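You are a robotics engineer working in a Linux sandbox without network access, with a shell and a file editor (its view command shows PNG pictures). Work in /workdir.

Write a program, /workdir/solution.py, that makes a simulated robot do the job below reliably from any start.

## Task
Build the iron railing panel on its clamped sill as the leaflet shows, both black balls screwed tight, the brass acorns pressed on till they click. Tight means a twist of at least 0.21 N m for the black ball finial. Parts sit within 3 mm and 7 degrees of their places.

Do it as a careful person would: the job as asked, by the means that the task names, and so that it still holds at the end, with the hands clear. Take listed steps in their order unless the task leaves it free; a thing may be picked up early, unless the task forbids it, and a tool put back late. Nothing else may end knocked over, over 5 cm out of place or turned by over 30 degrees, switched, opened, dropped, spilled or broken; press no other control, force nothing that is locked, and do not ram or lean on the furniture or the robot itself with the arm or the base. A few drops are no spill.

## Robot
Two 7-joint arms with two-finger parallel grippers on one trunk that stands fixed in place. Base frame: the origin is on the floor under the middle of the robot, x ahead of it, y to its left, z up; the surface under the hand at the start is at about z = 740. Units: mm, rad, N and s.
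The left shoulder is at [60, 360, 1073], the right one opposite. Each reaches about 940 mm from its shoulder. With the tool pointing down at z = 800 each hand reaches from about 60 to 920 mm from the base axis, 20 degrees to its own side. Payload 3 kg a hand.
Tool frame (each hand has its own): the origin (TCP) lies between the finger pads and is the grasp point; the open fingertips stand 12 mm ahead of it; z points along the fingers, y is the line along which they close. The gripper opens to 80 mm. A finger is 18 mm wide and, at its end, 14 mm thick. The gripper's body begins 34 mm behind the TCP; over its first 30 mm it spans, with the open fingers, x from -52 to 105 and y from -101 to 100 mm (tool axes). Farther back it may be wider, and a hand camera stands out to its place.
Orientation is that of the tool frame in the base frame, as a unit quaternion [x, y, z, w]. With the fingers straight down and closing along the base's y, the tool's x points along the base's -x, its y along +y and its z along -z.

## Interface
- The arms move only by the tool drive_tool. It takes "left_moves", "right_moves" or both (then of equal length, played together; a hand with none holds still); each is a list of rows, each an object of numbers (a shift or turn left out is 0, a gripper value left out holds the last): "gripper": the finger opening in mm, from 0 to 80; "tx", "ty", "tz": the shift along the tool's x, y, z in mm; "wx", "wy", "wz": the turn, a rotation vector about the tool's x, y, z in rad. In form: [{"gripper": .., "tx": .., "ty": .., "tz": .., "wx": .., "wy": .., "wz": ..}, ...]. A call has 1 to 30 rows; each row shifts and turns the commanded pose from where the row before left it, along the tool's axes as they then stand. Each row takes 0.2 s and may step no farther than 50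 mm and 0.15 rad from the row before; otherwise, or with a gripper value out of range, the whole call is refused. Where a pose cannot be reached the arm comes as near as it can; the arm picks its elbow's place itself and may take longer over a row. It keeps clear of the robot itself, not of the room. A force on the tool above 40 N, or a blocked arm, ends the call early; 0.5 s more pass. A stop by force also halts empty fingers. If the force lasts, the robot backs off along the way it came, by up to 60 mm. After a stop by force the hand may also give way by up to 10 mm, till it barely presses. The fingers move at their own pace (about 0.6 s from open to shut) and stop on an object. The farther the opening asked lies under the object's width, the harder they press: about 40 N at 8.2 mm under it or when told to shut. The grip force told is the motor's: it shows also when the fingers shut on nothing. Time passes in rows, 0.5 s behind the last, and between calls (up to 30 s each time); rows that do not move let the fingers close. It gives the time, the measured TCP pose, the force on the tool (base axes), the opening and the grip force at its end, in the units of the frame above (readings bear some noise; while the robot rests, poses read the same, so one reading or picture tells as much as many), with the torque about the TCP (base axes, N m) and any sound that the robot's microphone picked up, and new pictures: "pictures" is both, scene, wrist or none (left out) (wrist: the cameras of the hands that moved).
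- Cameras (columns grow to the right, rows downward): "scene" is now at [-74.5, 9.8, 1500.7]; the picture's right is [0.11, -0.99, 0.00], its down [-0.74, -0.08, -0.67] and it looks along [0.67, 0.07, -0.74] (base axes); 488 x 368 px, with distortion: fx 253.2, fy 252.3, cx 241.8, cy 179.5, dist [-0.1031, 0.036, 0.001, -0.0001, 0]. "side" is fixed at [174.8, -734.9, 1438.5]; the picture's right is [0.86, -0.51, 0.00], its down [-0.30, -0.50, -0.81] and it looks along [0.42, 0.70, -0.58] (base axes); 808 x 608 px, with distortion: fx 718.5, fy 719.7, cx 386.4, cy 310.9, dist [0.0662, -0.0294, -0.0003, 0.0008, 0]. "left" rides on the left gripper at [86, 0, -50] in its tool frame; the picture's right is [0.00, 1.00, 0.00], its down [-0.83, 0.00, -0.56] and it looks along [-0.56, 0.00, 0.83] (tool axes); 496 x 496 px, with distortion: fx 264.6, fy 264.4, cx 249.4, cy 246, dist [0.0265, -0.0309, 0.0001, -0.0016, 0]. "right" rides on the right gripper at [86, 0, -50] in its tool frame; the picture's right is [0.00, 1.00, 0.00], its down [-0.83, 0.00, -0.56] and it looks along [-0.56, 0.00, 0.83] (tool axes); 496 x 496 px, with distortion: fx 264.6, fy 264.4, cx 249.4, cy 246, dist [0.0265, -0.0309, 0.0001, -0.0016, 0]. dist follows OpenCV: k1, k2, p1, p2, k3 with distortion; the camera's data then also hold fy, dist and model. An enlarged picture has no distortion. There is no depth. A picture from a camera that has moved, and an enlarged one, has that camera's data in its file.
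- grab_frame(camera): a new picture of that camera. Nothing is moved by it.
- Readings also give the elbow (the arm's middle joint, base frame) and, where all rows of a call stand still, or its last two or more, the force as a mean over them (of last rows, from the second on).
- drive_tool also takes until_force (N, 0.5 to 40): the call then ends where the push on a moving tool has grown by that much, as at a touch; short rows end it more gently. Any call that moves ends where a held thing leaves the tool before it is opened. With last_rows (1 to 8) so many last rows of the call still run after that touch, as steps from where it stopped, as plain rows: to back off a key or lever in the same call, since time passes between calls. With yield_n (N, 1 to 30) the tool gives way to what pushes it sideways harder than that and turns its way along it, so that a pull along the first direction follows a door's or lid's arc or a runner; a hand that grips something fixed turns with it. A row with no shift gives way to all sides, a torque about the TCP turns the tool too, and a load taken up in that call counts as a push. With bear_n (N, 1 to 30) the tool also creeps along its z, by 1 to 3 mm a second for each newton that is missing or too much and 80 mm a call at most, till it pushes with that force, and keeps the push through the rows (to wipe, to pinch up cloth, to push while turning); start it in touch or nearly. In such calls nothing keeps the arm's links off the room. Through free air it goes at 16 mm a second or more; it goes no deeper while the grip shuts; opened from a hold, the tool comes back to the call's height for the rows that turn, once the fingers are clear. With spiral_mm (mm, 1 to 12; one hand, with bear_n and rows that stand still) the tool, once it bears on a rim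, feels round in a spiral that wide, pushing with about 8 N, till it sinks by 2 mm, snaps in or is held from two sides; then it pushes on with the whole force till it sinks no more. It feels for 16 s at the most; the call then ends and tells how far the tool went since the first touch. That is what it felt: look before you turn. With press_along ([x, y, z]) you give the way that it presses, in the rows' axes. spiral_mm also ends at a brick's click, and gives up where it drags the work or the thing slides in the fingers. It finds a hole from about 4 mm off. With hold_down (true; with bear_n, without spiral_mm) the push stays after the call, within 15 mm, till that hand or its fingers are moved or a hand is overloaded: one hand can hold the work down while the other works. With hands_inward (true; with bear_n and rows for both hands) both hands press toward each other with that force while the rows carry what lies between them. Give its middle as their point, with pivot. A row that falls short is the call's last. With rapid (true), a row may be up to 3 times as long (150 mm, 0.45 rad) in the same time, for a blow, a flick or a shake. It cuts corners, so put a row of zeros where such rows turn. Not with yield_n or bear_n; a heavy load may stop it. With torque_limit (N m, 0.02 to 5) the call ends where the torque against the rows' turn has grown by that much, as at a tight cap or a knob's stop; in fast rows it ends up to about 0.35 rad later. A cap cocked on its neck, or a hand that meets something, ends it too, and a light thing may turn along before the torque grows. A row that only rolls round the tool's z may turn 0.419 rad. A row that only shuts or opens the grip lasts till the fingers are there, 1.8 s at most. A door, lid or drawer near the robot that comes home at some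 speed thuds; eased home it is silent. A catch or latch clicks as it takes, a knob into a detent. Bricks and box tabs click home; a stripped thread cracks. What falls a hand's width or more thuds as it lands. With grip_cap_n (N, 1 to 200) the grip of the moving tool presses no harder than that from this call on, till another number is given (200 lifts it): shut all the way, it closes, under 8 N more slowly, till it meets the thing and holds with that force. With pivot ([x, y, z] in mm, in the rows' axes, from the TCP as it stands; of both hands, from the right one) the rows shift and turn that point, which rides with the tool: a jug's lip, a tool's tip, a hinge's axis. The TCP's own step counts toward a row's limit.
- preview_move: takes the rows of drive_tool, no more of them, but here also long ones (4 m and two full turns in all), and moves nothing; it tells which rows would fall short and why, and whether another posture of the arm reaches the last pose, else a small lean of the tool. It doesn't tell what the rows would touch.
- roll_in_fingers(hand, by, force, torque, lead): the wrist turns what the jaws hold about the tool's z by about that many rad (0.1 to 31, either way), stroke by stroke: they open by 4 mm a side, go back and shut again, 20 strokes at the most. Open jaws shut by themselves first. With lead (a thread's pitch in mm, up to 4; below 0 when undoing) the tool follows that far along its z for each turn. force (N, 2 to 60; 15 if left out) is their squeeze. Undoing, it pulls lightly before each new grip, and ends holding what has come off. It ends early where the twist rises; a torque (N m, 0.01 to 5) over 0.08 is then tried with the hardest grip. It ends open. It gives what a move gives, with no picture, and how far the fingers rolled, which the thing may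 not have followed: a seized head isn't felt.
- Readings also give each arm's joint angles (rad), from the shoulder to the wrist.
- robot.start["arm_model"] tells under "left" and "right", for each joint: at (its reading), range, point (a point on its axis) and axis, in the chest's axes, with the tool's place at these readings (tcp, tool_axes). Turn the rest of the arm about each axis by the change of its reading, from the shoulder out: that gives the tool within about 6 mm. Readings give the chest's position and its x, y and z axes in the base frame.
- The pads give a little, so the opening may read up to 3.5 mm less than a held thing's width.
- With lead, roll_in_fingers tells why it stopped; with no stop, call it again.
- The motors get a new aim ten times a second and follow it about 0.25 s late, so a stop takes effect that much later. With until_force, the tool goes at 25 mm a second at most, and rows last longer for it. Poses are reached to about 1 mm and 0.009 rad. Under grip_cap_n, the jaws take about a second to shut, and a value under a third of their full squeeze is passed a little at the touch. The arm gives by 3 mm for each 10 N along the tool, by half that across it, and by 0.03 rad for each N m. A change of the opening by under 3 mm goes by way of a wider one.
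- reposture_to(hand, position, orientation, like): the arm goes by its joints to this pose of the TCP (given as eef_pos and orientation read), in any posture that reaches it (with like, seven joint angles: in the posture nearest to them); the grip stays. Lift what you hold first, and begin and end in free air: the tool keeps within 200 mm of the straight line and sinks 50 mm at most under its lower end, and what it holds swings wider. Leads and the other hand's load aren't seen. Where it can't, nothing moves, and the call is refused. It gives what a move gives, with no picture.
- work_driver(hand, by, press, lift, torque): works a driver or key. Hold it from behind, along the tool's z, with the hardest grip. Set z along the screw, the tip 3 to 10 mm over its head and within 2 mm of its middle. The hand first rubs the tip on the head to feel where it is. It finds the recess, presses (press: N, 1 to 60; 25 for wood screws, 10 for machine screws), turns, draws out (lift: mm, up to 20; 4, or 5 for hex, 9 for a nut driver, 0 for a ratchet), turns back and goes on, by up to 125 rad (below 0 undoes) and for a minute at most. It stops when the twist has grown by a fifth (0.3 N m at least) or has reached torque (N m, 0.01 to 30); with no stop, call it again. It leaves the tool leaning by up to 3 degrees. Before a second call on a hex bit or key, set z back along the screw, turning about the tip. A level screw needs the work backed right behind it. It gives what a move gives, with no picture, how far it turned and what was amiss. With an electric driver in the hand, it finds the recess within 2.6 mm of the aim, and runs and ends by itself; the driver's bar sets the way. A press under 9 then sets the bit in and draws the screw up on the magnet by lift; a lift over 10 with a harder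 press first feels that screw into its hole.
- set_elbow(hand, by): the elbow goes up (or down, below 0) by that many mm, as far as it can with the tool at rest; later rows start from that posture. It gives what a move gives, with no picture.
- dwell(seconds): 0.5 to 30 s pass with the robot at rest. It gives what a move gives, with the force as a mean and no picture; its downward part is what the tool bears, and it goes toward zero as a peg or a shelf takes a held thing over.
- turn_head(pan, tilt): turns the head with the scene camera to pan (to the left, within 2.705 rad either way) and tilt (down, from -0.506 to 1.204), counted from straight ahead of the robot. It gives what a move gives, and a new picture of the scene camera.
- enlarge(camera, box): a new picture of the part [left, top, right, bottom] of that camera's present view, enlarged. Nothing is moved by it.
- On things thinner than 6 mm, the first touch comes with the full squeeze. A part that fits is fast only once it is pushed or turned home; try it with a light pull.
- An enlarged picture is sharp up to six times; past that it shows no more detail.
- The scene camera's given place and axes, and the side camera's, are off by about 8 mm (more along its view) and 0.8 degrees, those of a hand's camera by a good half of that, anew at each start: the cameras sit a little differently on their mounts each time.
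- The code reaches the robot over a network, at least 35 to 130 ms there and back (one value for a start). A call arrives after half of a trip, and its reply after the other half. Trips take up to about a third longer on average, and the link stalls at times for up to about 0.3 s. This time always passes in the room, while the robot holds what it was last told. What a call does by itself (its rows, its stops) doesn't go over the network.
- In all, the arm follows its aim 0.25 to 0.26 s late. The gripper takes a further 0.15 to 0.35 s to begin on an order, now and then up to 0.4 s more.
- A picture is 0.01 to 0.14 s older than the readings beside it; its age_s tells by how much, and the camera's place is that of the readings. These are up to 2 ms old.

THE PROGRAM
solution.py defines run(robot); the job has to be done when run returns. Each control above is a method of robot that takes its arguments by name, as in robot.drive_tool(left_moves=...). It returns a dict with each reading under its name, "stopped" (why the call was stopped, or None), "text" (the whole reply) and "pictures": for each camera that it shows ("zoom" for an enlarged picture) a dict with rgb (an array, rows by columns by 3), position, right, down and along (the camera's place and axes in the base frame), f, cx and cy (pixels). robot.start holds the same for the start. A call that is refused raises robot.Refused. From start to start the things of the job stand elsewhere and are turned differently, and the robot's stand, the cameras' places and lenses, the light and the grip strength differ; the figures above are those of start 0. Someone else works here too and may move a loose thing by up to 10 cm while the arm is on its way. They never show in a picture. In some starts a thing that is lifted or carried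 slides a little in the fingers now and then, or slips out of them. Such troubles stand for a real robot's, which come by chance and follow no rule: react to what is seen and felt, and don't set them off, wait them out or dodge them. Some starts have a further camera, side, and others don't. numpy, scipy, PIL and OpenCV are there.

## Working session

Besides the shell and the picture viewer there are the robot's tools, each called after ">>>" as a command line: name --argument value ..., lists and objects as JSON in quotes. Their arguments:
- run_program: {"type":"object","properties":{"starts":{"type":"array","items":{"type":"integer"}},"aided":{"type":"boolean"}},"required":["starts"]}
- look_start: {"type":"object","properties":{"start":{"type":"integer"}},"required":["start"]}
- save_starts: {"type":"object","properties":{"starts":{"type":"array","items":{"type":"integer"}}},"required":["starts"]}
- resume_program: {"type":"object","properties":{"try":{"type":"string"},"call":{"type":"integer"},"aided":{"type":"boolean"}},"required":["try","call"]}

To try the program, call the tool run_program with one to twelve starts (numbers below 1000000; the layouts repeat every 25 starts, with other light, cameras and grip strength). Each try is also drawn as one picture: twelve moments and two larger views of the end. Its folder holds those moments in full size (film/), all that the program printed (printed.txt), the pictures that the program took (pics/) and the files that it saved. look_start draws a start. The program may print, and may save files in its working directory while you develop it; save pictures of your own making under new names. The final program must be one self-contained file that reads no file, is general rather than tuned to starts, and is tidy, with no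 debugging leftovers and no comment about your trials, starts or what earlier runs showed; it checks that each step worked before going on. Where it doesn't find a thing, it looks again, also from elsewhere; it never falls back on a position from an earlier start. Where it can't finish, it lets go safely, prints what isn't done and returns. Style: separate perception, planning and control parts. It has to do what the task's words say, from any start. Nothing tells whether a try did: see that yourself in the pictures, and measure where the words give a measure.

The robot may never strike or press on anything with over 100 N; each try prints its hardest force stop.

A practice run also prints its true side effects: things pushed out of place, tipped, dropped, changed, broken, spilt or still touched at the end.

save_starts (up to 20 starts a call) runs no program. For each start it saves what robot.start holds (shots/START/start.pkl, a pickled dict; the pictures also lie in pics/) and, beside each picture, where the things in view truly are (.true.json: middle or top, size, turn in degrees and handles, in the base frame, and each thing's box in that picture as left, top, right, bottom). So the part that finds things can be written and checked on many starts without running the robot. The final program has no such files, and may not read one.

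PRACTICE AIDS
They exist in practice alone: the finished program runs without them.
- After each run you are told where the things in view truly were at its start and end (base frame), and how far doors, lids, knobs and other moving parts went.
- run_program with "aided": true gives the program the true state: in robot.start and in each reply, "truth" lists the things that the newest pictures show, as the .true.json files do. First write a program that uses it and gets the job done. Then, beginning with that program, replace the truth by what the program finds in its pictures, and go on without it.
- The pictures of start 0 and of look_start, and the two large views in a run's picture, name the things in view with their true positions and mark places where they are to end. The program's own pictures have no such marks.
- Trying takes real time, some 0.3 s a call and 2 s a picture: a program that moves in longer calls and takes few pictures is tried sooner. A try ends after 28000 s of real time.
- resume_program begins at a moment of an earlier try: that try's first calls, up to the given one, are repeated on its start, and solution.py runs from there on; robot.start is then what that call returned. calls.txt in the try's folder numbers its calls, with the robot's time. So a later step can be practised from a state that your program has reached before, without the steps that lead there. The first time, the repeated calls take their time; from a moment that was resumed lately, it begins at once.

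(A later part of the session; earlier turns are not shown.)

View /workdir/runs/015_start4/film.png

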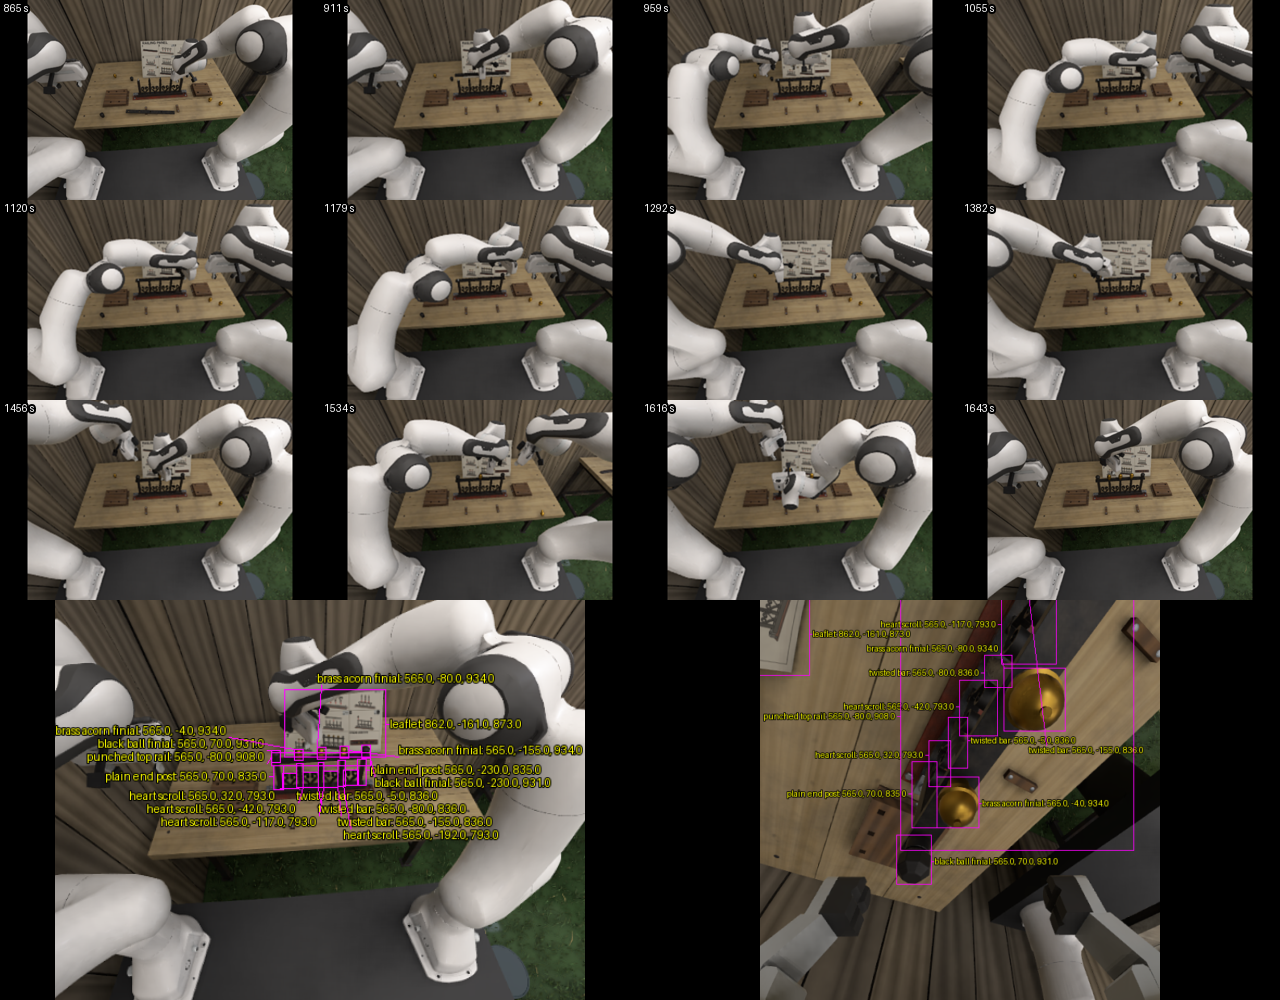

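```bash
cd /workdir; ls; ls src dev runs; wc -l src/*; cat dev/build.sh dev/e6.py dev/b2.py dev/dbg.py
```

```text
dev
pics
runs
shots
solution.py
src
start0
summ.py
dev:
_res.py
b1.py
b2.py
ba.py
build.sh
cal11left.npy
cal11right.npy
cal4.npy
cam.py
dbg.py
e1.py
e2.py
e3.py
e4.py
e5.py
e6.py
ed.py
mont.py
off.py
res.py
t1.py
t10.py
t11.py
t12.py
t13.py
t14.py
t15.py
t16.py
t17.py
t18.py
t19.py
t2.py
t20.py
t21.py
t22.py
t23.py
t24.py
t25.py
t26.py
t3.py
t4.py
t5.py
t6.py
t7.py
t8.py
t9.py
tr.py
xlib.py

runs:
003_start4
004_start4
005_start4
006_start4
007_start11
008_start18
008_start24
008_start3
008_start5
009_start18
009_start3
010_start11
010_start12
010_start18
011_start18
012_start0
012_start18
012_start4
012_start7
013_start18
013_start4
013_start7
014_start4
015_start4

src:
00_head.py
10_geometry.py
20_drawings.py
30_views.py
33_calibration.py
36_bench.py
40_kinematics.py
45_planner.py
47_grasps.py
50_control.py
55_mover.py
60_eyes.py
70_setup.py
75_hands.py
80_job.py
    13 src/00_head.py
   161 src/10_geometry.py
   206 src/20_drawings.py
   324 src/30_views.py
   115 src/33_calibration.py
   213 src/36_bench.py
    82 src/40_kinematics.py
   224 src/45_planner.py
   219 src/47_grasps.py
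   149 src/50_control.py
    76 src/55_mover.py
   246 src/60_eyes.py
   120 src/70_setup.py
   203 src/75_hands.py
   205 src/80_job.py
  2556 total
#!/bin/bash
# usage: build.sh [extra dev files]  -> solution.py (development build)
cd /workdir
{ for f in src/[0-9]*.py; do cat $f; printf '\n\n'; done; cat dev/dbg.py; for f in "$@"; do cat dev/$f; done; } > solution.py
python3 -m py_compile solution.py && rm -rf __pycache__
def run(robot):
    try:
        job=Job(robot)
        job.set_up(Setup(job.mover,job.eyes,job.lookout).run());checkpoint(job)
        job.build()
        for side in SIDES: job.mover.park(side)
    except Exception: log(traceback.format_exc())
    log('time',time.time()-_t0,time.process_time())
def body(job):
    job.setbacks=0
    for shape,n in ((RAIL,1),(BALL,2),(ACORN,5)):
        for k in range(n+1):
            if job.open_berths(shape): job.attempt(job.advance,shape)
        if shape is RAIL and job.open_berths(shape): return

# ---- development logging ----
import builtins, pickle, time
_f = open('out.txt', 'w')
_t0 = time.time()
def log(*a):
    np.set_printoptions(precision=2, suppress=True, linewidth=170)
    builtins.print(*a, file=_f, flush=True)
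_call = Rig.call
_cf = open('trace.txt', 'w')
_n = [0]
def _traced(self, control, **k):
    t = time.time(); _n[0] += 1
    try:
        r = _call(self, control, **k)
    except Exception as e:
        builtins.print(_n[0], control, 'REFUSED', e, file=_cf, flush=True); raise
    h = k.get('hand') or ('left' if 'left_moves' in k else 'right' if 'right_moves' in k else None)
    s = {a: (len(b) if a.endswith('moves') and len(b) > 1 else ([{x: round(y, 3) for x, y in b[0].items() if abs(y) > 1e-4 or x == 'gripper'}] if a.endswith('moves') else b)) for a, b in k.items() if a not in ('like', 'orientation', 'position')}
    extra = [l for l in r['text'].split('\n') if not l.startswith(('left_', 'right_', 'time_s', 'chest', 'head', 'left joints', 'right joints', 'taken', 'truth'))]
    if h: extra += [r.get(h + x) for x in ('_eef_pos', '_wrist_force', '_finger_gap', '_finger_force')]
    builtins.print(_n[0], '%.0f/%.1f' % (time.time() - _t0, time.time() - t), r.get('time_s'), control, s, extra, file=_cf, flush=True)
    return r
Rig.call = _traced
_shots = []
_view_of = Eyes.view_of
def _keep(self, name, picture, frame):
    v = _view_of(self, name, picture, frame)
    b = self.mover.bench
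    pk = lambda B: (B.centre, B.axes, B.half, B.radius)
    d = dict(n=len(_shots), call=_n[0], name=name, picture=picture, frame=frame, white=np.median(self.whites[name], axis=0), last_white=self.whites[name][-1],
             robot=[pk(x) for x in v.robot], tools={s: a.tool for s, a in self.arms.items()}, gaps={s: a.gap for s, a in self.arms.items()},
             joints={s: a.limb.joints for s, a in self.arms.items()},
             things=b and [(t.shape.name, t.frame, t.state) for t in b.things], truth=self.rig.readings.get('truth'))
    d['picture'] = {k: (cv2.imencode('.png', x)[1] if k == 'rgb' else x) for k, x in picture.items()}
    v.n = len(_shots); _shots.append(1)
    with open('shots.pkl', 'ab') as f: pickle.dump(d, f)
    return v
Eyes.view_of = _keep
import base64, traceback
_SHAPES={s.name:s for s in (SCROLL,BAR,POST,RAIL,BALL,ACORN,LEAFLET,RACK,BLOCK,BATTEN,SILL)}
_START={}
def checkpoint(job):
    b=job.bench
    lens={k:{x:(np.zeros(y.shape[:2]+(3,),'uint8').shape if x=='rgb' else y) for x,y in p.items()} for k,p in job.rig.robot.start['pictures'].items()}
    d=dict(things=[(t.shape.name,t.frame,t.state) for t in b.things],mounts=job.eyes.mounts,offsets=job.eyes.offsets,whites=job.eyes.whites,call=_n[0],
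      seats=[b.things.index(s.part) if s.part else None for s in job.seats],lens=lens,arm_model=job.rig.robot.start['arm_model'],
      arms={s:(a.aim,a.part and b.things.index(a.part),a.part and (a.grasp.hold,a.grasp.width,a.grasp.square),a.held_gap) for s,a in job.arms.items()})
    with open('states.pkl','ab') as f: pickle.dump(d,f)
    log('-- call',_n[0],'t',job.rig.readings['time_s'],'real %.0f'%(time.time()-_t0),'cpu %.0f'%time.process_time())
class _Proxy:
    def __init__(s,r,start): s._r=r;s.start=start
    def __getattr__(s,k): return getattr(s._r,k)
def resumed(robot,blob):
    d=pickle.loads(base64.b64decode(blob))
    st=dict(robot.start);st['arm_model']=d['arm_model']
    st['pictures']={k:{x:(np.zeros(y,'uint8') if x=='rgb' else y) for x,y in p.items()} for k,p in d['lens'].items()}
    job=Job(_Proxy(robot,st));_n[0]=d['call']
    b=Bench(d['things'][0][1]);b.things+=[Thing(_SHAPES[n],f,s) for n,f,s in d['things'][1:]]
    job.mover.bench=b;job.mover.unseen=Boxes.spanning([]);job.eyes.level=b.level
    job.eyes.mounts,job.eyes.offsets,job.eyes.whites=d['mounts'],d['offsets'],d['whites']
    job.set_up(b)
    for s,k in zip(job.seats,d['seats']): s.part=None if k is None else b.things[k]
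    for s,(aim,k,g,gap) in d['arms'].items():
        a=job.arms[s];a.aim=aim;a.held_gap=gap
        if k: a.part=b.things[k];a.grasp=Grasp(g[0],g[1],square=g[2]);a.note_load()
    return job
```

```bash
cd /workdir; cat src/75_hands.py
```

```text
# ======================================================================
# The job: taking, putting down and fitting a part
# ======================================================================

STUD_SHOWING, PIN_SHOWING = 11.0, 13.0
TIGHTENING = 0.3


class Hands:
    """The hands' work on one part at a time."""

    def __init__(self, mover, lookout, transfers):
        self.mover, self.lookout, self.transfers = mover, lookout, transfers
        self.arms, self.bench = mover.arms, mover.bench

    def take(self, part, transfer):
        """Grips the part and lifts it into free air."""
        arm, grasp = self.arms[transfer.side], transfer.grasp
        self.mover.go(arm.side, transfer.taking)
        if not self.lookout.still_there(part, arm.side):
            part.views = []
            raise Trouble(f"the {part.shape.name} is no longer where it was")
        part.views = []
        tool = part.frame @ grasp.hold
        height = transfer.taking.tools[0][2, 3] - tool[2, 3]
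        arm.set_fingers(min(80.0, grasp.width + 2 * transfer.play))
        arm.check(arm.glide(shifted(tool, EZ * height)))
        short = arm.lower(tool, 5.0, beyond=0.0, step=5.0)
        if short < 2.5:
            arm.set_fingers(0)
        log('grip', part.shape.name, arm.side, 'short %.1f gap %.1f of %.1f' % (short, arm.gap, grasp.width), arm.force, 'lean %.2f' % lean_of(tool))
        if short >= 2.5 or not -4.0 < arm.gap - grasp.width < (2.5 if grasp.square else 5.0) and (grasp.square or arm.gap < 6):
            arm.set_fingers(min(80.0, grasp.width + 2 * transfer.play))
            arm.rise(height - short)
            part.failed.append(grasp.hold)
            raise Trouble(f"the fingers did not close on the {part.shape.name} as they should")
        arm.part, arm.held_gap, part.state = part, arm.gap, "held"
        arm.grasp = Grasp(self.centred(inverse(part.frame) @ arm.tool, grasp.hold), grasp.width, square=grasp.square)
        arm.note_load()
        part.failed.append(grasp.hold)
        arm.check(arm.rise(height))
        part.failed.pop()

    @staticmethod
    def centred(hold, planned):
        """The hold once the pads have drawn the part into the middle between them and turned it flat."""
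        offset = inverse(planned) @ hold
        return nudged(planned, np.r_[offset[:3, 3] * (1, 0, 1), turn_vector(offset[:3, :3]) * (0, 1, 0)])

    def bring(self, arm, berths):
        """Carries the held part over one of the berths; returns the plan and that berth, or None."""
        landing = self.transfers.landing(arm.side, arm.part, arm.grasp, berths)
        if landing is not None:
            self.mover.go(arm.side, landing[0])
        return landing

    def work_space(self, arm, plan):
        """The boxes that the arm needs on its way down."""
        low = arm.limb.chain.solve(plan.tools[-1], arm.limb.joints)[0][0]
        return self.mover.planner.body(arm.side, np.linspace(arm.limb.joints, low, 3), with_load=False)

    def line_up(self, arm, berths):
        """Brings the held part over a berth and measures it there; returns the plan and the berth."""
        for _ in range(3):
            landing = self.bring(arm, berths)
            if landing is None:
                break
            plan, berth = landing
            before = arm.grasp.hold
            if not self.lookout.measure_held(arm, self.work_space(arm, plan)):
                raise Trouble(f"the {arm.part.shape.name} could not be made out in the fingers")
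            arm.note_load()
            distance, angle = apart(before, arm.grasp.hold)
            if distance < 2.5 and angle < 0.06:
                goal = berth.frame @ arm.grasp.hold
                arm.check(arm.glide(shifted(goal, EZ * (plan.tools[0][2, 3] - plan.tools[1][2, 3]))))
                return landing
        raise Trouble(f"the {arm.part.shape.name} cannot be put in as it is held")

    def let_go(self, arm, plan, frame):
        """Opens the fingers round the part, which is to stay in this pose, and rises into free air."""
        arm.set_fingers(min(80.0, arm.grasp.width + 2 * plan.tag))
        self.hand_over(arm, frame)
        arm.rise_clear(plan)

    @staticmethod
    def hand_over(arm, frame):
        """Notes that the part rests in this pose and no longer on the hand."""
        arm.part.frame, arm.part.state, arm.part.views = frame, "loose", []
        arm.part = None
        arm.note_load()

    def set_down(self, arm, berths):
        """Lays the held part on the table."""
        landing = self.bring(arm, berths)
        if landing is None:
            raise Trouble(f"there is no place to lay the {arm.part.shape.name} down")
        plan, berth = landing
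        short = arm.lower(plan.tools[1], 3.0, beyond=4.0, step=3.0)
        log('set down', arm.part.shape.name, self.bench.local(berth.frame[:3, 3]), 'short %.1f' % short)
        self.let_go(arm, plan, berth.frame)

    def insert(self, arm, berths):
        """Puts the held part's tenon into a hole; returns the berth."""
        for _ in range(3):
            plan, berth = self.line_up(arm, berths)
            goal = berth.frame @ arm.grasp.hold
            short = arm.lower(goal, 8.0, step=3.0)
            log('insert', arm.part.shape.name, self.bench.local(berth.frame[:3, 3]), 'short %.1f' % short, arm.force, 'lean %.2f' % lean_of(goal))
            if short <= 2.5:
                self.let_go(arm, plan, berth.frame)
                return berth
            arm.rise_clear(plan)
        raise Trouble(f"the {arm.part.shape.name} did not go into its hole")

    def lay_rail(self, arm, berths):
        """Lowers the rail over the pins and studs onto the shoulders; returns the berth."""
        for _ in range(3):
            plan, berth = self.line_up(arm, berths)
            goal = berth.frame @ arm.grasp.hold
            log('rail before', arm.force, arm.torque)
            short = arm.lower(goal, 4.0, step=2.0)
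            log('rail short %.1f' % short, arm.force, arm.torque, arm.tool[:3, 3] - goal[:3, 3])
            if short <= 2.5:
                self.let_go(arm, plan, berth.frame)
                return berth
            arm.rise_clear(plan)
        raise Trouble("the rail did not go over the pins")

    def screw_on(self, arm, berths):
        """Sets the ball on its stud and screws it tight; returns the berth."""
        for _ in range(3):
            plan, berth = self.line_up(arm, berths)
            self.mover.park(OTHER[arm.side])
            goal = berth.frame @ arm.grasp.hold
            short = arm.lower(goal, 4.0, step=2.0)
            log('ball short %.1f' % short, arm.force, arm.torque, arm.tool[:3, 3] - goal[:3, 3])
            if short < STUD_SHOWING - 1.0:
                self.hand_over(arm, berth.frame)
                tight = self.run_down(arm, goal)
                arm.rise_clear(plan)
                if not tight:
                    raise Trouble("the ball did not come tight")
                return berth
            arm.rise_clear(plan)
        raise Trouble("the ball did not go onto its stud")

    def run_down(self, arm, goal):
        """Rolls the ball down its thread and twists it tight; tells whether it took the twist."""
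        for _ in range(7):
            stopped = arm.roll(31.0, THREAD_PITCH, TIGHTENING)
            log('  rolled', arm.tool[:3, 3] - goal[:3, 3], stopped, arm.rig.readings['fingers rolled'], turn_vector(goal[:3, :3].T @ arm.tool[:3, :3]))
            spin = turn_vector(goal[:3, :3].T @ arm.tool[:3, :3])[2]
            arm.check(arm.glide(goal @ turned(EZ * spin), 2.0))
            if stopped and self.tighten(arm):
                return True
        return False

    def tighten(self, arm):
        """Twists the ball till the wrist feels it tight, then turns the post back square in its hole."""
        opening = arm.gap
        idle = arm.twist(0.0)
        arm.set_fingers(0)
        twists = [arm.twist(0.0) - idle]
        while twists[-1] < TIGHTENING and len(twists) < 30:
            twists.append(arm.twist(0.02) - idle)
        log('  twists', idle, arm.gap, np.array(twists))
        tight = twists[-1] >= TIGHTENING
        back = []
        if tight:
            while len(back) < 25 and (not back or back[-1] > 0.04):
                back.append(arm.twist(-0.02) - idle)
            back += [arm.twist(-0.03) - idle for _ in range(3)]
            log('  back', np.array(back))
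        arm.set_fingers(opening)
        return tight

    def press_on(self, arm, berths):
        """Presses the acorn onto its pin till it clicks; returns the berth."""
        for _ in range(3):
            plan, berth = self.line_up(arm, berths)
            goal = berth.frame @ arm.grasp.hold
            arm.rig.sounds.clear()
            short = arm.lower(goal, 6.0, step=2.0)
            log('acorn short %.1f' % short, arm.force, arm.torque, arm.tool[:3, 3] - goal[:3, 3], arm.rig.sounds)
            if short < PIN_SHOWING - 4:
                short = arm.lower(goal, 20.0, beyond=10.0, step=1.0)
                log('  pressed short %.1f' % short, arm.force, arm.rig.sounds)
                clicked = any("snap" in sound or "click" in sound for sound in arm.rig.sounds)
                if clicked or self.holds_fast(arm, goal):
                    self.let_go(arm, plan, berth.frame)
                    return berth
            arm.rise_clear(plan)
        raise Trouble("the acorn did not click onto its pin")

    @staticmethod
    def holds_fast(arm, goal):
        """Whether the held part stays in its seat under a light pull."""
        arm.glide(goal, 2.0)
        fast = arm.glide(shifted(goal, EZ * 6), 1.0, until_force=4.0) is not None
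        if fast:
            arm.lower(goal, 10.0, step=1.0)
        return fast
```

```bash
cd /workdir; cat src/80_job.py
```

```text
# ======================================================================
# The job: the leaflet's steps
# ======================================================================

@dataclass(eq=False)
class Seat:
    """A part's place in the panel, and the part once it is there."""
    shape: Shape
    frame: np.ndarray
    part: Thing = None

    def berths(self):
        turns = np.arange(0, 2 * np.pi - 1e-3, self.shape.period or np.pi / 8)
        frames = [self.frame @ turned(EZ * turn) for turn in turns]
        if self.shape is RAIL:
            frames += [frame @ turned(EY * np.pi) for frame in frames]
        return [Berth("seat", frame, seat=self) for frame in frames]


def panel_seats(sill):
    """The seats in the leaflet's order."""
    top = SEAT_HEIGHT + SHOULDER
    steps = ((SCROLL, (-3, -1, 1, 3), SEAT_HEIGHT), (BAR, (-2, 0, 2), SEAT_HEIGHT), (POST, (-4, 4), SEAT_HEIGHT),
             (RAIL, (0,), top + RAIL_THICKNESS / 2), (BALL, (-4, 4), top + RAIL_THICKNESS),
             (ACORN, (-2, 0, 2), top + RAIL_THICKNESS))
    return [Seat(shape, sill @ pose((0, HOLE_PITCH * hole, height))) for shape, holes, height in steps for hole in holes]


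class Job:
    """Builds the panel step by step."""

    def __init__(self, robot):
        self.rig = Rig(robot)
        self.arms = self.rig.arms
        self.mover = Mover(self.rig)
        self.eyes = Eyes(self.rig, self.mover)
        self.lookout = Lookout(self.mover, self.eyes)
        self.bench = self.transfers = self.hands = None
        self.seats = []
        self.setbacks = 0

    def set_up(self, bench):
        self.bench = bench
        self.transfers = Transfers(self.mover.planner, bench)
        self.hands = Hands(self.mover, self.lookout, self.transfers)
        self.seats = panel_seats(bench.frame)

    def open_berths(self, shape):
        return [berth for seat in self.seats if seat.shape is shape and seat.part is None for berth in seat.berths()]

    def onward(self, part, frame=None):
        """The transfer that can take the part to its seat once the steps before its own are done, or None."""
        first = min(k for k, seat in enumerate(self.seats) if seat.shape is part.shape)
        due = [seat for seat in self.seats[:first] if seat.part is None]
        gone = [thing for thing in self.bench.things if thing.state == "loose" and any(seat.shape is thing.shape for seat in due)]
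        return self.transfers.find(part, self.open_berths(part.shape), frame,
                                   ahead=[Thing(seat.shape, seat.frame) for seat in due], skip=gone)

    def resting_berths(self, part, spots, usual):
        shape = part.shape
        rests = shape.rests[:1] if usual else shape.rests
        flips = [np.eye(4)] + ([turned(EZ * np.pi)] if shape is SCROLL else [turned(EY * np.pi)] if shape is RAIL else [])
        if shape in UPRIGHTS:
            flips = [turned(EZ * k * np.pi / 2) for k in range(4)]
        if shape in FINIALS:
            flips = [turned(EZ * k * np.pi / 4) for k in range(8)]
        return [Berth("table", spot.frame @ rest @ flip, spot.cost + 1.5 * angle_between(rest[2, :3], shape.rests[0][2, :3]))
                for spot in spots for rest in rests for flip in flips]

    def block_berths(self, part):
        """Places to stand the part up on the block: in a socket, or on its top if it has no tenon."""
        if part.shape is RAIL:
            return []
        kind, spots, turns = ("table", BLOCK_TOPS, 8) if part.shape in FINIALS else ("socket", BLOCK_SOCKETS, 4)
        return [Berth(kind, block.frame @ pose(spot, rotation(EZ * 2 * np.pi * k / turns)), 1.0)
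                for block in self.bench.of(BLOCK, "fixed") for spot in spots for k in range(turns)
                if part.shape.boxes.placed(block.frame @ pose(spot)).gaps(self.bench.thing_boxes([part, block])).min() > 8]

    def way_round(self, part):
        """A transfer to a place from which the part can go to its seat, or else to an easier place."""
        fallback = None
        for spots in self.transfers.table_berths(part) if part.shape not in UPRIGHTS else ():
            berths = self.resting_berths(part, spots, usual=True)
            for _ in range(3):
                transfer = self.transfers.find(part, berths)
                if transfer is None:
                    break
                if self.onward(part, transfer.berth.frame):
                    return transfer
                fallback = fallback or transfer
                berths = [berth for berth in berths if angle_between(berth.frame[:3, 2], transfer.berth.frame[:3, 2]) > 0.8]
        transfer = self.transfers.find(part, self.block_berths(part)) or fallback
        for spots in self.transfers.table_berths(part) if transfer is None else ():
            transfer = transfer or self.transfers.find(part, self.resting_berths(part, spots, usual=False))
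        return transfer

    def carry_out(self, part, transfer):
        log('transfer', part.shape.name, self.bench.local(part.middle), '->', transfer.berth.kind, self.bench.local(transfer.berth.frame[:3, 3]), transfer.side, 'width', transfer.grasp.width, 'cost %.2f' % transfer.cost, 'leans %.2f %.2f' % (lean_of(part.frame @ transfer.grasp.hold), lean_of(transfer.berth.frame @ transfer.grasp.hold)))
        self.hands.take(part, transfer)
        arm = self.arms[transfer.side]
        if transfer.berth.kind == "table":
            self.hands.set_down(arm, [transfer.berth])
        elif transfer.berth.kind == "socket":
            self.hands.insert(arm, self.block_berths(part))
        else:
            work = {"rail": self.hands.lay_rail, "ball": self.hands.screw_on, "acorn": self.hands.press_on}
            berth = work.get(part.shape.name, self.hands.insert)(arm, self.open_berths(part.shape))
            if not self.lookout.seated(part, arm.side):
                raise Trouble(f"the {part.shape.name} does not sit in its place")
            berth.seat.part, part.state = part, "fitted"

    def measured(self, part):
        if not part.views and not self.lookout.inspect(part):
            self.lookout.survey(part.middle)
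            return False
        return True

    def advance(self, shape):
        """Brings one part of this shape one move nearer to its seat."""
        parts = self.bench.of(shape, "loose")
        if not parts:
            self.lookout.survey()
            raise Trouble(f"a {shape.name} was not found")
        for plan in (self.onward, self.way_round):
            for part in sorted(parts, key=self.distance_to_panel):
                if not self.measured(part):
                    return
                transfer = plan(part)
                if transfer is not None:
                    self.carry_out(part, transfer)
                    return
        for part in parts:
            part.views = []
        raise Trouble(f"no {shape.name} can be taken hold of")

    def distance_to_panel(self, part):
        return part.boxes().gaps(Boxes.spanning([(-8, 8, -140, 140, 0, 100)]).placed(self.bench.frame), 600.0).min()

    def hemmed_in(self, part):
        """Whether the panel, as it grows, would keep the hands from the part."""
        return self.distance_to_panel(part) < 60 if part.shape is SCROLL else self.onward(part) is None

    def make_room(self, shapes):
        """Moves one of the parts that would be hemmed in; tells whether there may be more to do."""
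        for part in [part for shape in shapes for part in self.bench.of(shape, "loose")]:
            if self.hemmed_in(part):
                if not self.measured(part):
                    return True
                transfer = self.way_round(part) if self.hemmed_in(part) else None
                if transfer is not None:
                    self.carry_out(part, transfer)
                    self.measured(part)
                    return True
        return False

    def put_away(self, arm):
        """Lays down whatever the hand still holds, and looks for the part if it has dropped."""
        part = arm.part
        part.frame = arm.tool @ inverse(arm.grasp.hold)
        if arm.gap < 4:
            arm.part, part.state = None, "missing"
            arm.note_load()
            self.mover.back_off(arm.side)
            self.lookout.survey(part.middle)
            return
        self.mover.back_off(arm.side)
        places = [self.resting_berths(part, spots, usual) for usual in (True, False)
                  for spots in self.transfers.table_berths(part, 12)]
        sockets = self.block_berths(part)
        if part.shape in UPRIGHTS and self.transfers.landing(arm.side, part, arm.grasp, sockets):
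            self.hands.insert(arm, sockets)
            return
        self.hands.set_down(arm, next((berths for berths in places
                                       if self.transfers.landing(arm.side, part, arm.grasp, berths)), []))

    def attempt(self, step, *arguments):
        """Takes a step with both hands empty; what goes wrong in it is told and counted."""
        try:
            for arm in self.arms.values():
                if arm.part is not None:
                    self.put_away(arm)
                    return True
            return step(*arguments)
        except Trouble as trouble:
            log('TROUBLE', trouble, _n[0])
            print(f"Setback: {trouble}.")
            self.setbacks += 1
            return True
        finally:
            checkpoint(self)

    def build(self):
        """Takes the leaflet's steps in their order, and stops at one that cannot be done."""
        for shape in (SCROLL, BAR, POST, RAIL, BALL, ACORN):
            self.setbacks = 0
            blocked = {"scroll": (SCROLL, RAIL, BALL, ACORN), "bar": (RAIL, BALL, ACORN)}.get(shape.name, ())
            for _ in range(12 if self.open_berths(shape) else 0):
                if not self.attempt(self.make_room, blocked) or self.setbacks > 5:
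                    break
            self.setbacks = 0
            for _ in range(30):
                if self.open_berths(shape) and self.setbacks <= 8:
                    self.attempt(self.advance, shape)
            if self.open_berths(shape):
                return
```

```bash
cd /workdir; cat src/00_head.py src/10_geometry.py src/20_drawings.py
```

```text
"""Builds the iron railing panel on its clamped sill.

The file has five parts: geometry, the kit's drawings, perception, planning and
control, followed by the job itself. Units are mm, rad and N.
"""

import itertools
from dataclasses import dataclass, field

import cv2
import numpy as np
from scipy.optimize import least_squares
from scipy.spatial.transform import Rotation
# ======================================================================
# Geometry
# ======================================================================

EX, EY, EZ = np.eye(3)


def unit(v):
    v = np.asarray(v, float)
    return v / max(np.linalg.norm(v), 1e-9)


def rotation(vector):
    return Rotation.from_rotvec(np.array(vector, float)).as_matrix()


def turn_vector(matrix):
    return Rotation.from_matrix(np.array(matrix)).as_rotvec()


def pose(position=(0, 0, 0), axes=None):
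    """A rigid pose as a 4 x 4 matrix."""
    out = np.eye(4)
    out[:3, 3] = position
    if axes is not None:
        out[:3, :3] = axes
    return out


def turned(vector):
    return pose(axes=rotation(vector))


def axes_from(z, y):
    """Right-handed axes with this z, and y as near to the given one as can be."""
    z = unit(z)
    x = unit(np.cross(y, z))
    return np.column_stack([x, np.cross(z, x), z])


def inverse(frame):
    return pose(-frame[:3, :3].T @ frame[:3, 3], frame[:3, :3].T)


def apply(frame, points):
    return np.asarray(points, float) @ frame[:3, :3].T + frame[:3, 3]


def shifted(frame, shift):
    """The pose moved along the base axes."""
    return pose(frame[:3, 3] + shift, frame[:3, :3])


def turned_about(frame, point, vector):
    """The pose turned about a point by a rotation vector in the base axes."""
    turn = rotation(vector)
    return pose(point - turn @ point, turn) @ frame


def nudged(frame, step):
    """The pose after a small step (shift, turn) along its own axes."""
    return frame @ pose(step[:3], rotation(step[3:]))


def between(a, b, share):
    turn = turn_vector(a[:3, :3].T @ b[:3, :3])
    return pose(a[:3, 3] + share * (b[:3, 3] - a[:3, 3]), a[:3, :3] @ rotation(share * turn))


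def apart(a, b):
    """Distance (mm) and angle (rad) between two poses."""
    return (float(np.linalg.norm(a[:3, 3] - b[:3, 3])),
            float(np.linalg.norm(turn_vector(a[:3, :3].T @ b[:3, :3]))))


def angle_between(a, b):
    return float(np.arccos(np.clip(unit(a) @ unit(b), -1, 1)))


def heading_of(frame):
    return float(np.arctan2(frame[1, 0], frame[0, 0]))


def tool_down(heading):
    """Axes of a tool that points down; at heading 0 its camera looks ahead."""
    return rotation(EZ * heading) @ np.diag([-1.0, 1.0, -1.0])


class Boxes:
    """A set of rounded boxes: centres, axes, half sizes and rounding radii."""

    def __init__(self, centre, axes, half, radius):
        self.centre, self.axes, self.half, self.radius = centre, axes, half, radius

    @classmethod
    def spanning(cls, spans):
        """From rows (x0, x1, y0, y1, z0, z1) or the same with a radius."""
        rows = np.array([tuple(s) + (0.0,) * (7 - len(s)) for s in spans], float).reshape(-1, 7)
        low, high = rows[:, 0:6:2], rows[:, 1:6:2]
        return cls((low + high) / 2, np.tile(np.eye(3), (len(rows), 1, 1)), np.abs(high - low) / 2, rows[:, 6])

    @classmethod
    def capsule(cls, a, b, radius):
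        a, b = np.asarray(a, float), np.asarray(b, float)
        along = unit(b - a)
        axes = axes_from(along, np.eye(3)[np.argmin(np.abs(along))])
        half = np.array([[0, 0, np.linalg.norm(b - a) / 2]])
        return cls(((a + b) / 2)[None], axes[None], half, np.array([float(radius)]))

    @classmethod
    def joined(cls, sets):
        sets = list(sets) or [cls.spanning([])]
        return cls(*(np.concatenate([getattr(s, key) for s in sets]) for key in ("centre", "axes", "half", "radius")))

    def __len__(self):
        return len(self.radius)

    def placed(self, frames):
        """The set under one pose, or under each of many in turn."""
        frames = np.asarray(frames).reshape(-1, 4, 4)
        turn = frames[:, :3, :3]
        centre = np.einsum("nij,kj->nki", turn, self.centre) + frames[:, None, :3, 3]
        return Boxes(centre.reshape(-1, 3), (turn[:, None] @ self.axes[None]).reshape(-1, 3, 3),
                     np.tile(self.half, (len(frames), 1)), np.tile(self.radius, len(frames)))

    def grown(self, margin):
        return Boxes(self.centre, self.axes, self.half, self.radius + margin)

    def corners(self):
        signs = np.array(list(itertools.product((-1, 1), repeat=3)))
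        local = signs[None] * (self.half + self.radius[:, None])[:, None]
        return self.centre[:, None] + np.einsum("nij,nkj->nki", self.axes, local)

    def gaps(self, other, most=80.0):
        """For each box a lower bound of its distance to the other set, told up to `most`."""
        out = np.full(len(self), most)
        if not len(self) or not len(other):
            return out
        local = np.einsum("nmi,mij->nmj", self.centre[:, None] - other.centre[None], other.axes)
        outside = local - np.clip(local, -other.half, other.half)
        reach = np.linalg.norm(self.half, axis=1) + self.radius
        i, j = np.nonzero(np.linalg.norm(outside, axis=2) - reach[:, None] - other.radius < most)
        if not len(i):
            return out
        mine, theirs = self.axes[i].transpose(0, 2, 1), other.axes[j].transpose(0, 2, 1)
        offset = self.centre[i] - other.centre[j]
        line = offset
        for _ in range(2):
            near = np.einsum("pk,pki->pi", np.clip(np.einsum("pi,pki->pk", line, theirs),
                                                   -other.half[j], other.half[j]), theirs)
            line = offset + np.einsum("pk,pki->pi", np.clip(np.einsum("pi,pki->pk", near - offset, mine),
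                                                            -self.half[i], self.half[i]), mine)
        crossed = np.cross(mine[:, :, None], theirs[:, None]).reshape(-1, 9, 3)
        ways = np.concatenate([mine, theirs, crossed, (line - near)[:, None]], axis=1)
        length = np.linalg.norm(ways, axis=2)
        ways = ways / np.maximum(length, 1e-9)[..., None]
        gap = (np.abs(ways @ offset[..., None]) - np.abs(ways @ self.axes[i]) @ self.half[i][..., None]
               - np.abs(ways @ other.axes[j]) @ other.half[j][..., None])[..., 0]
        gap = np.where(length > 1e-3, gap, -np.inf).max(axis=1) - self.radius[i] - other.radius[j]
        np.minimum.at(out, i, gap)
        return out
# ======================================================================
# The kit's drawings
# ======================================================================

SILL_HEIGHT = 28.0
SEAT_HEIGHT = 28.8
HOLE_PITCH = 37.5
TENON = 22.0
SHOULDER = 135.0
RAIL_THICKNESS = 8.0
THREAD_PITCH = 1.25


@dataclass
class Shape:
    """A rigid thing, as convex pieces for the pictures and as boxes for the planner.

    `rests` are the ways it can lie, the usual one first, as poses over the spot of the table
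    under its middle. It looks the same after a turn by `period` about its own z."""
    name: str
    colour: str
    pieces: list
    boxes: Boxes
    middle: np.ndarray
    period: float
    rough: list = field(default_factory=list)
    rests: list = field(default_factory=list)

    def __post_init__(self):
        self.middle = np.array(self.middle, float)
        self.points = np.vstack(self.pieces + self.rough)
        self.reach = float(np.linalg.norm(self.points - self.middle, axis=1).max())

    def lying(self, turn, raised=0.0):
        """Its pose when turned that way, with the lowest point on the table or raised over it."""
        axes = rotation(turn) if np.ndim(turn) == 1 else turn
        middle = axes @ self.middle
        return pose([-middle[0], -middle[1], raised - (self.points @ axes.T)[:, 2].min()], axes)


def loft(*rings):
    """A convex piece through rings of (outline, height)."""
    return np.vstack([np.c_[outline, np.full(len(outline), z)] for outline, z in rings])


def oblong(x, y=None):
    return np.array([(-1, -1), (1, -1), (1, 1), (-1, 1)]) * (x / 2, (x if y is None else y) / 2)


def polygon(radius, corners=16):
    angles = (np.arange(corners) + 0.5) * 2 * np.pi / corners
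    return radius * np.c_[np.cos(angles), np.sin(angles)]


def bevelled(width, bevel):
    """A square with its corners cut."""
    return np.vstack([oblong(width, width - 2 * bevel), oblong(width - 2 * bevel, width)])


def slab(x, y, low, high, at=(0, 0)):
    return loft((oblong(x, y) + at, low), (oblong(x, y) + at, high))


def tenon():
    return loft((oblong(5.5), -TENON), (bevelled(9.8, 0.8), 2.9 - TENON), (bevelled(9.8, 0.8), 0))


def draw_scroll():
    strap = np.array([(2, 8), (3.3, 15), (5.4, 20), (8.1, 25), (11.8, 30), (16, 35), (19.8, 40), (22.6, 45),
                      (24.2, 50), (24.5, 54.5), (23.8, 59), (21.5, 64), (17.8, 67.6), (12.8, 68.9), (8.4, 67.5),
                      (5.1, 64), (3.9, 59), (4.8, 54.4), (7.3, 51.4), (10.5, 50.8), (12.9, 52.7)])
    way = np.gradient(strap, axis=0)
    across = way[:, ::-1] * (1, -1) / np.linalg.norm(way, axis=1, keepdims=True) * 1.5
    pieces = [tenon(), slab(15.5, 15.5, 0, 8.4)]
    for side, k in itertools.product((-1, 1), range(len(strap) - 1)):
        quad = np.vstack([strap[k:k + 2] + across[k:k + 2], strap[k:k + 2] - across[k:k + 2]]) * (side, 1)
        pieces.append(np.vstack([np.c_[np.full(4, x), quad] for x in (-7.1, 7.1)]))
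    boxes = Boxes.spanning([(-5, 5, -5, 5, -TENON, 0), (-8, 8, -8, 8, 0, 9), (-7, 7, -9, 9, 9, 24),
                            (-7, 7, -18, 18, 24, 36), (-7, 7, -26, 26, 36, 70.5)])
    shape = Shape("scroll", "iron", pieces, boxes, (0, 0, 24.5), np.pi)
    flat = rotation(EY * np.pi / 2)
    leans = [(0, 0), (0.42, 0), (-0.42, 0), (0, 0.45), (0, -0.45), (-0.15, 0.9), (-0.15, -0.9), (-0.25, 1.4), (-0.25, -1.4)]
    shape.rests = [shape.lying(rotation(EY * pitch) @ rotation(EX * roll) @ flat) for pitch, roll in leans]
    return shape


def draw_bar():
    pin = loft((polygon(3.9, 10), SHOULDER), (polygon(3.9, 10), SHOULDER + 18), (polygon(1.85, 10), SHOULDER + 21))
    square = bevelled(13.85, 0.8)
    pieces = [tenon(), loft((square, 0), (square, 29)), loft((square, 113), (square, SHOULDER)), pin]
    twist = loft((polygon(8.2, 10), 29), (polygon(8.2, 10), 113))
    boxes = Boxes.spanning([(-5, 5, -5, 5, -TENON, 0), (-8, 8, -8, 8, 0, SHOULDER),
                            (-4, 4, -4, 4, SHOULDER, SHOULDER + 21)])
    shape = Shape("bar", "iron", pieces, boxes, (0, 0, 67), np.pi / 2, rough=[twist])
    shape.rests = [shape.lying(EY * np.pi / 2)]
    return shape


def draw_post():
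    stud = loft((polygon(3.9, 10), SHOULDER), (polygon(3.9, 10), SHOULDER + 19))
    shaft = loft((bevelled(15.55, 0.5), 0), (bevelled(15.55, 0.5), SHOULDER))
    boxes = Boxes.spanning([(-5, 5, -5, 5, -TENON, 0), (-8, 8, -8, 8, 0, SHOULDER),
                            (-4, 4, -4, 4, SHOULDER, SHOULDER + 19)])
    shape = Shape("post", "iron", [tenon(), shaft], boxes, (0, 0, 66), np.pi / 2, rough=[stud])
    shape.rests = [shape.lying(EY * np.pi / 2)]
    return shape


def draw_rail():
    half = RAIL_THICKNESS / 2
    hole = polygon(5.1, 12)
    cell = hole / np.abs(hole).max(axis=1, keepdims=True) * 12.5
    pieces = [slab(25, 5.5, -half, half, (0, side * 165.25)) for side in (-1, 1)]
    pieces += [slab(25, 50, -half, half, (0, 75 * k + 37.5)) for k in range(-2, 2)]
    for k, n in itertools.product(range(-2, 3), range(12)):
        wedge = np.vstack([hole[[n - 1, n]], cell[[n - 1, n]]]) + (0, 75 * k)
        pieces.append(loft((wedge, -half), (wedge, half)))
    shape = Shape("rail", "iron", pieces, Boxes.spanning([(-12.5, 12.5, -168, 168, -half, half)]), (0, 0, 0), np.pi)
    shape.rests = [shape.lying(EY * roll) for roll in (0, 0.3, -0.3, 0.6, -0.6)]
    return shape


def draw_ball():
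    head = loft((polygon(9.8, 8), 12.1), (polygon(14.35, 8), 19.1), (polygon(14.35, 8), 30.7), (polygon(8, 8), 37.6))
    stem = loft((polygon(11), 0), (polygon(11), 12))
    boxes = Boxes.spanning([(-4, 4, -4, 4, 6, 12, 6), (-6, 6, -6, 6, 20, 30, 8)])
    shape = Shape("ball", "iron", [stem, head], boxes, (0, 0, 19), np.pi / 4)
    shape.rests = [shape.lying(EY * pitch) for pitch in (0, 1.55, 2.3, np.pi)]
    return shape


def draw_acorn():
    rings = ((8.4, 0), (8.4, 17)), ((13.2, 16.6), (14.5, 23), (12.5, 24)), ((1.8, 38), (2.4, 42.9))
    dome = (12.5, 24), (12.25, 28), (11.2, 32.7), (8.15, 36.8), (3.6, 39.3)
    pieces = [loft(*((polygon(r), z) for r, z in ring)) for ring in (*rings, dome)]
    boxes = Boxes.spanning([(-3, 3, -3, 3, 5.5, 12, 5.5), (-5, 5, -5, 5, 22, 33, 9.5)])
    shape = Shape("acorn", "brass", pieces, boxes, (0, 0, 21.3), 0.0)
    shape.rests = [shape.lying(EY * pitch) for pitch in (0, 1.3, 1.9)]
    return shape


def draw_fixture(name, colour, period, *slabs):
    """A fixed thing of slabs (x size, y size, bottom, top[, centre]) over its foot on the table."""
    pieces = [slab(*s) for s in slabs]
    boxes = Boxes.spanning([np.column_stack([p.min(axis=0), p.max(axis=0)]).ravel() for p in pieces])
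    shape = Shape(name, colour, pieces, boxes, (0, 0, max(s[3] for s in slabs) / 2), period)
    shape.rests = [np.eye(4)]
    return shape


def draw_leaflet():
    slope = np.arctan2(134, 265)
    lean = pose((-96.5, 0, 0), rotation(EY * slope))
    sheet = apply(lean, slab(2, 420, 0, 297))
    boxes = Boxes.joined([Boxes.spanning([(-2, 60, -211, 211, 0, 297)]).placed(lean),
                          Boxes.spanning([(-96, 97, -211, 211, 0, 20), (0, 97, -211, 211, 0, 200)])])
    shape = Shape("leaflet", "paper", [sheet], boxes, (-30, 0, 132), 2 * np.pi)
    shape.rests = [np.eye(4)]
    return shape


SCROLL, BAR, POST, RAIL, BALL, ACORN = draw_scroll(), draw_bar(), draw_post(), draw_rail(), draw_ball(), draw_acorn()
UPRIGHTS, FINIALS = (BAR, POST), (BALL, ACORN)
KIT = (RAIL, BALL, BALL, ACORN, ACORN, ACORN, SCROLL, SCROLL, SCROLL, SCROLL)
LEAFLET = draw_leaflet()
RACK = draw_fixture("rack", "walnut", np.pi, (144, 164, 0, 28), (144, 188, 0, 4))
BLOCK = draw_fixture("block", "walnut", np.pi, (124, 129, 0, 28), (124, 153, 0, 4))
BATTEN = draw_fixture("batten", "walnut", np.pi, (58, 16, 0, 12))
SILL = draw_fixture("sill", "iron", np.pi, (70, 418, 0, 6), (26, 340, 0, SILL_HEIGHT),
                    *((24, 38, 0, 35, (0, y)) for y in (-182, 182)),
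                    *((14, 14, 0, 41, (0, y)) for y in (-186, 186)),
                    *((12, 12, 0, 12, (x, y)) for x in (-25, 25) for y in (-198, 198)))
SILL_PLATE = SILL.pieces.pop(0)
BLOCK_SOCKETS = [(x, y, 28) for x in (-40, 40) for y in (-43, 43)]
BLOCK_TOPS = [(-40, 0, 28), (40, 0, 28), (0, 43, 28), (0, -43, 28)]
RACK_SOCKETS = [(BAR, (50, y, 28)) for y in (-60, 0, 60)] + [(POST, (-50, y, 28)) for y in (-30, 30)]

# The bench in the sill's frame: its top, and the fences behind it and on its left.
BENCH_TOP = (-238, 460, -598, 598)
FENCES = [(540, 900, -2000, 2000, -740, 1500), (-2000, 900, 688, 1000, -740, 1500)]
# The robot's own plate and the head's pole, in the base frame.
ROBOT_PLATE = (-200, 175, -520, 520, 700, 740)
HEAD_POLE = (-160, -60, -45, 45, 740, 1560)


@dataclass(eq=False)
class Thing:
    """A thing on the bench, the views that show it there and the holds that have failed on it.

    It is fixed, loose, held, fitted or missing."""
    shape: Shape
    frame: np.ndarray
    state: str = "loose"
    views: list = field(default_factory=list)
    failed: list = field(default_factory=list)

    @property
    def middle(self):
        return apply(self.frame, self.shape.middle)

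    @property
    def points(self):
        return apply(self.frame, self.shape.points)

    def boxes(self):
        return self.shape.boxes.placed(self.frame)
```

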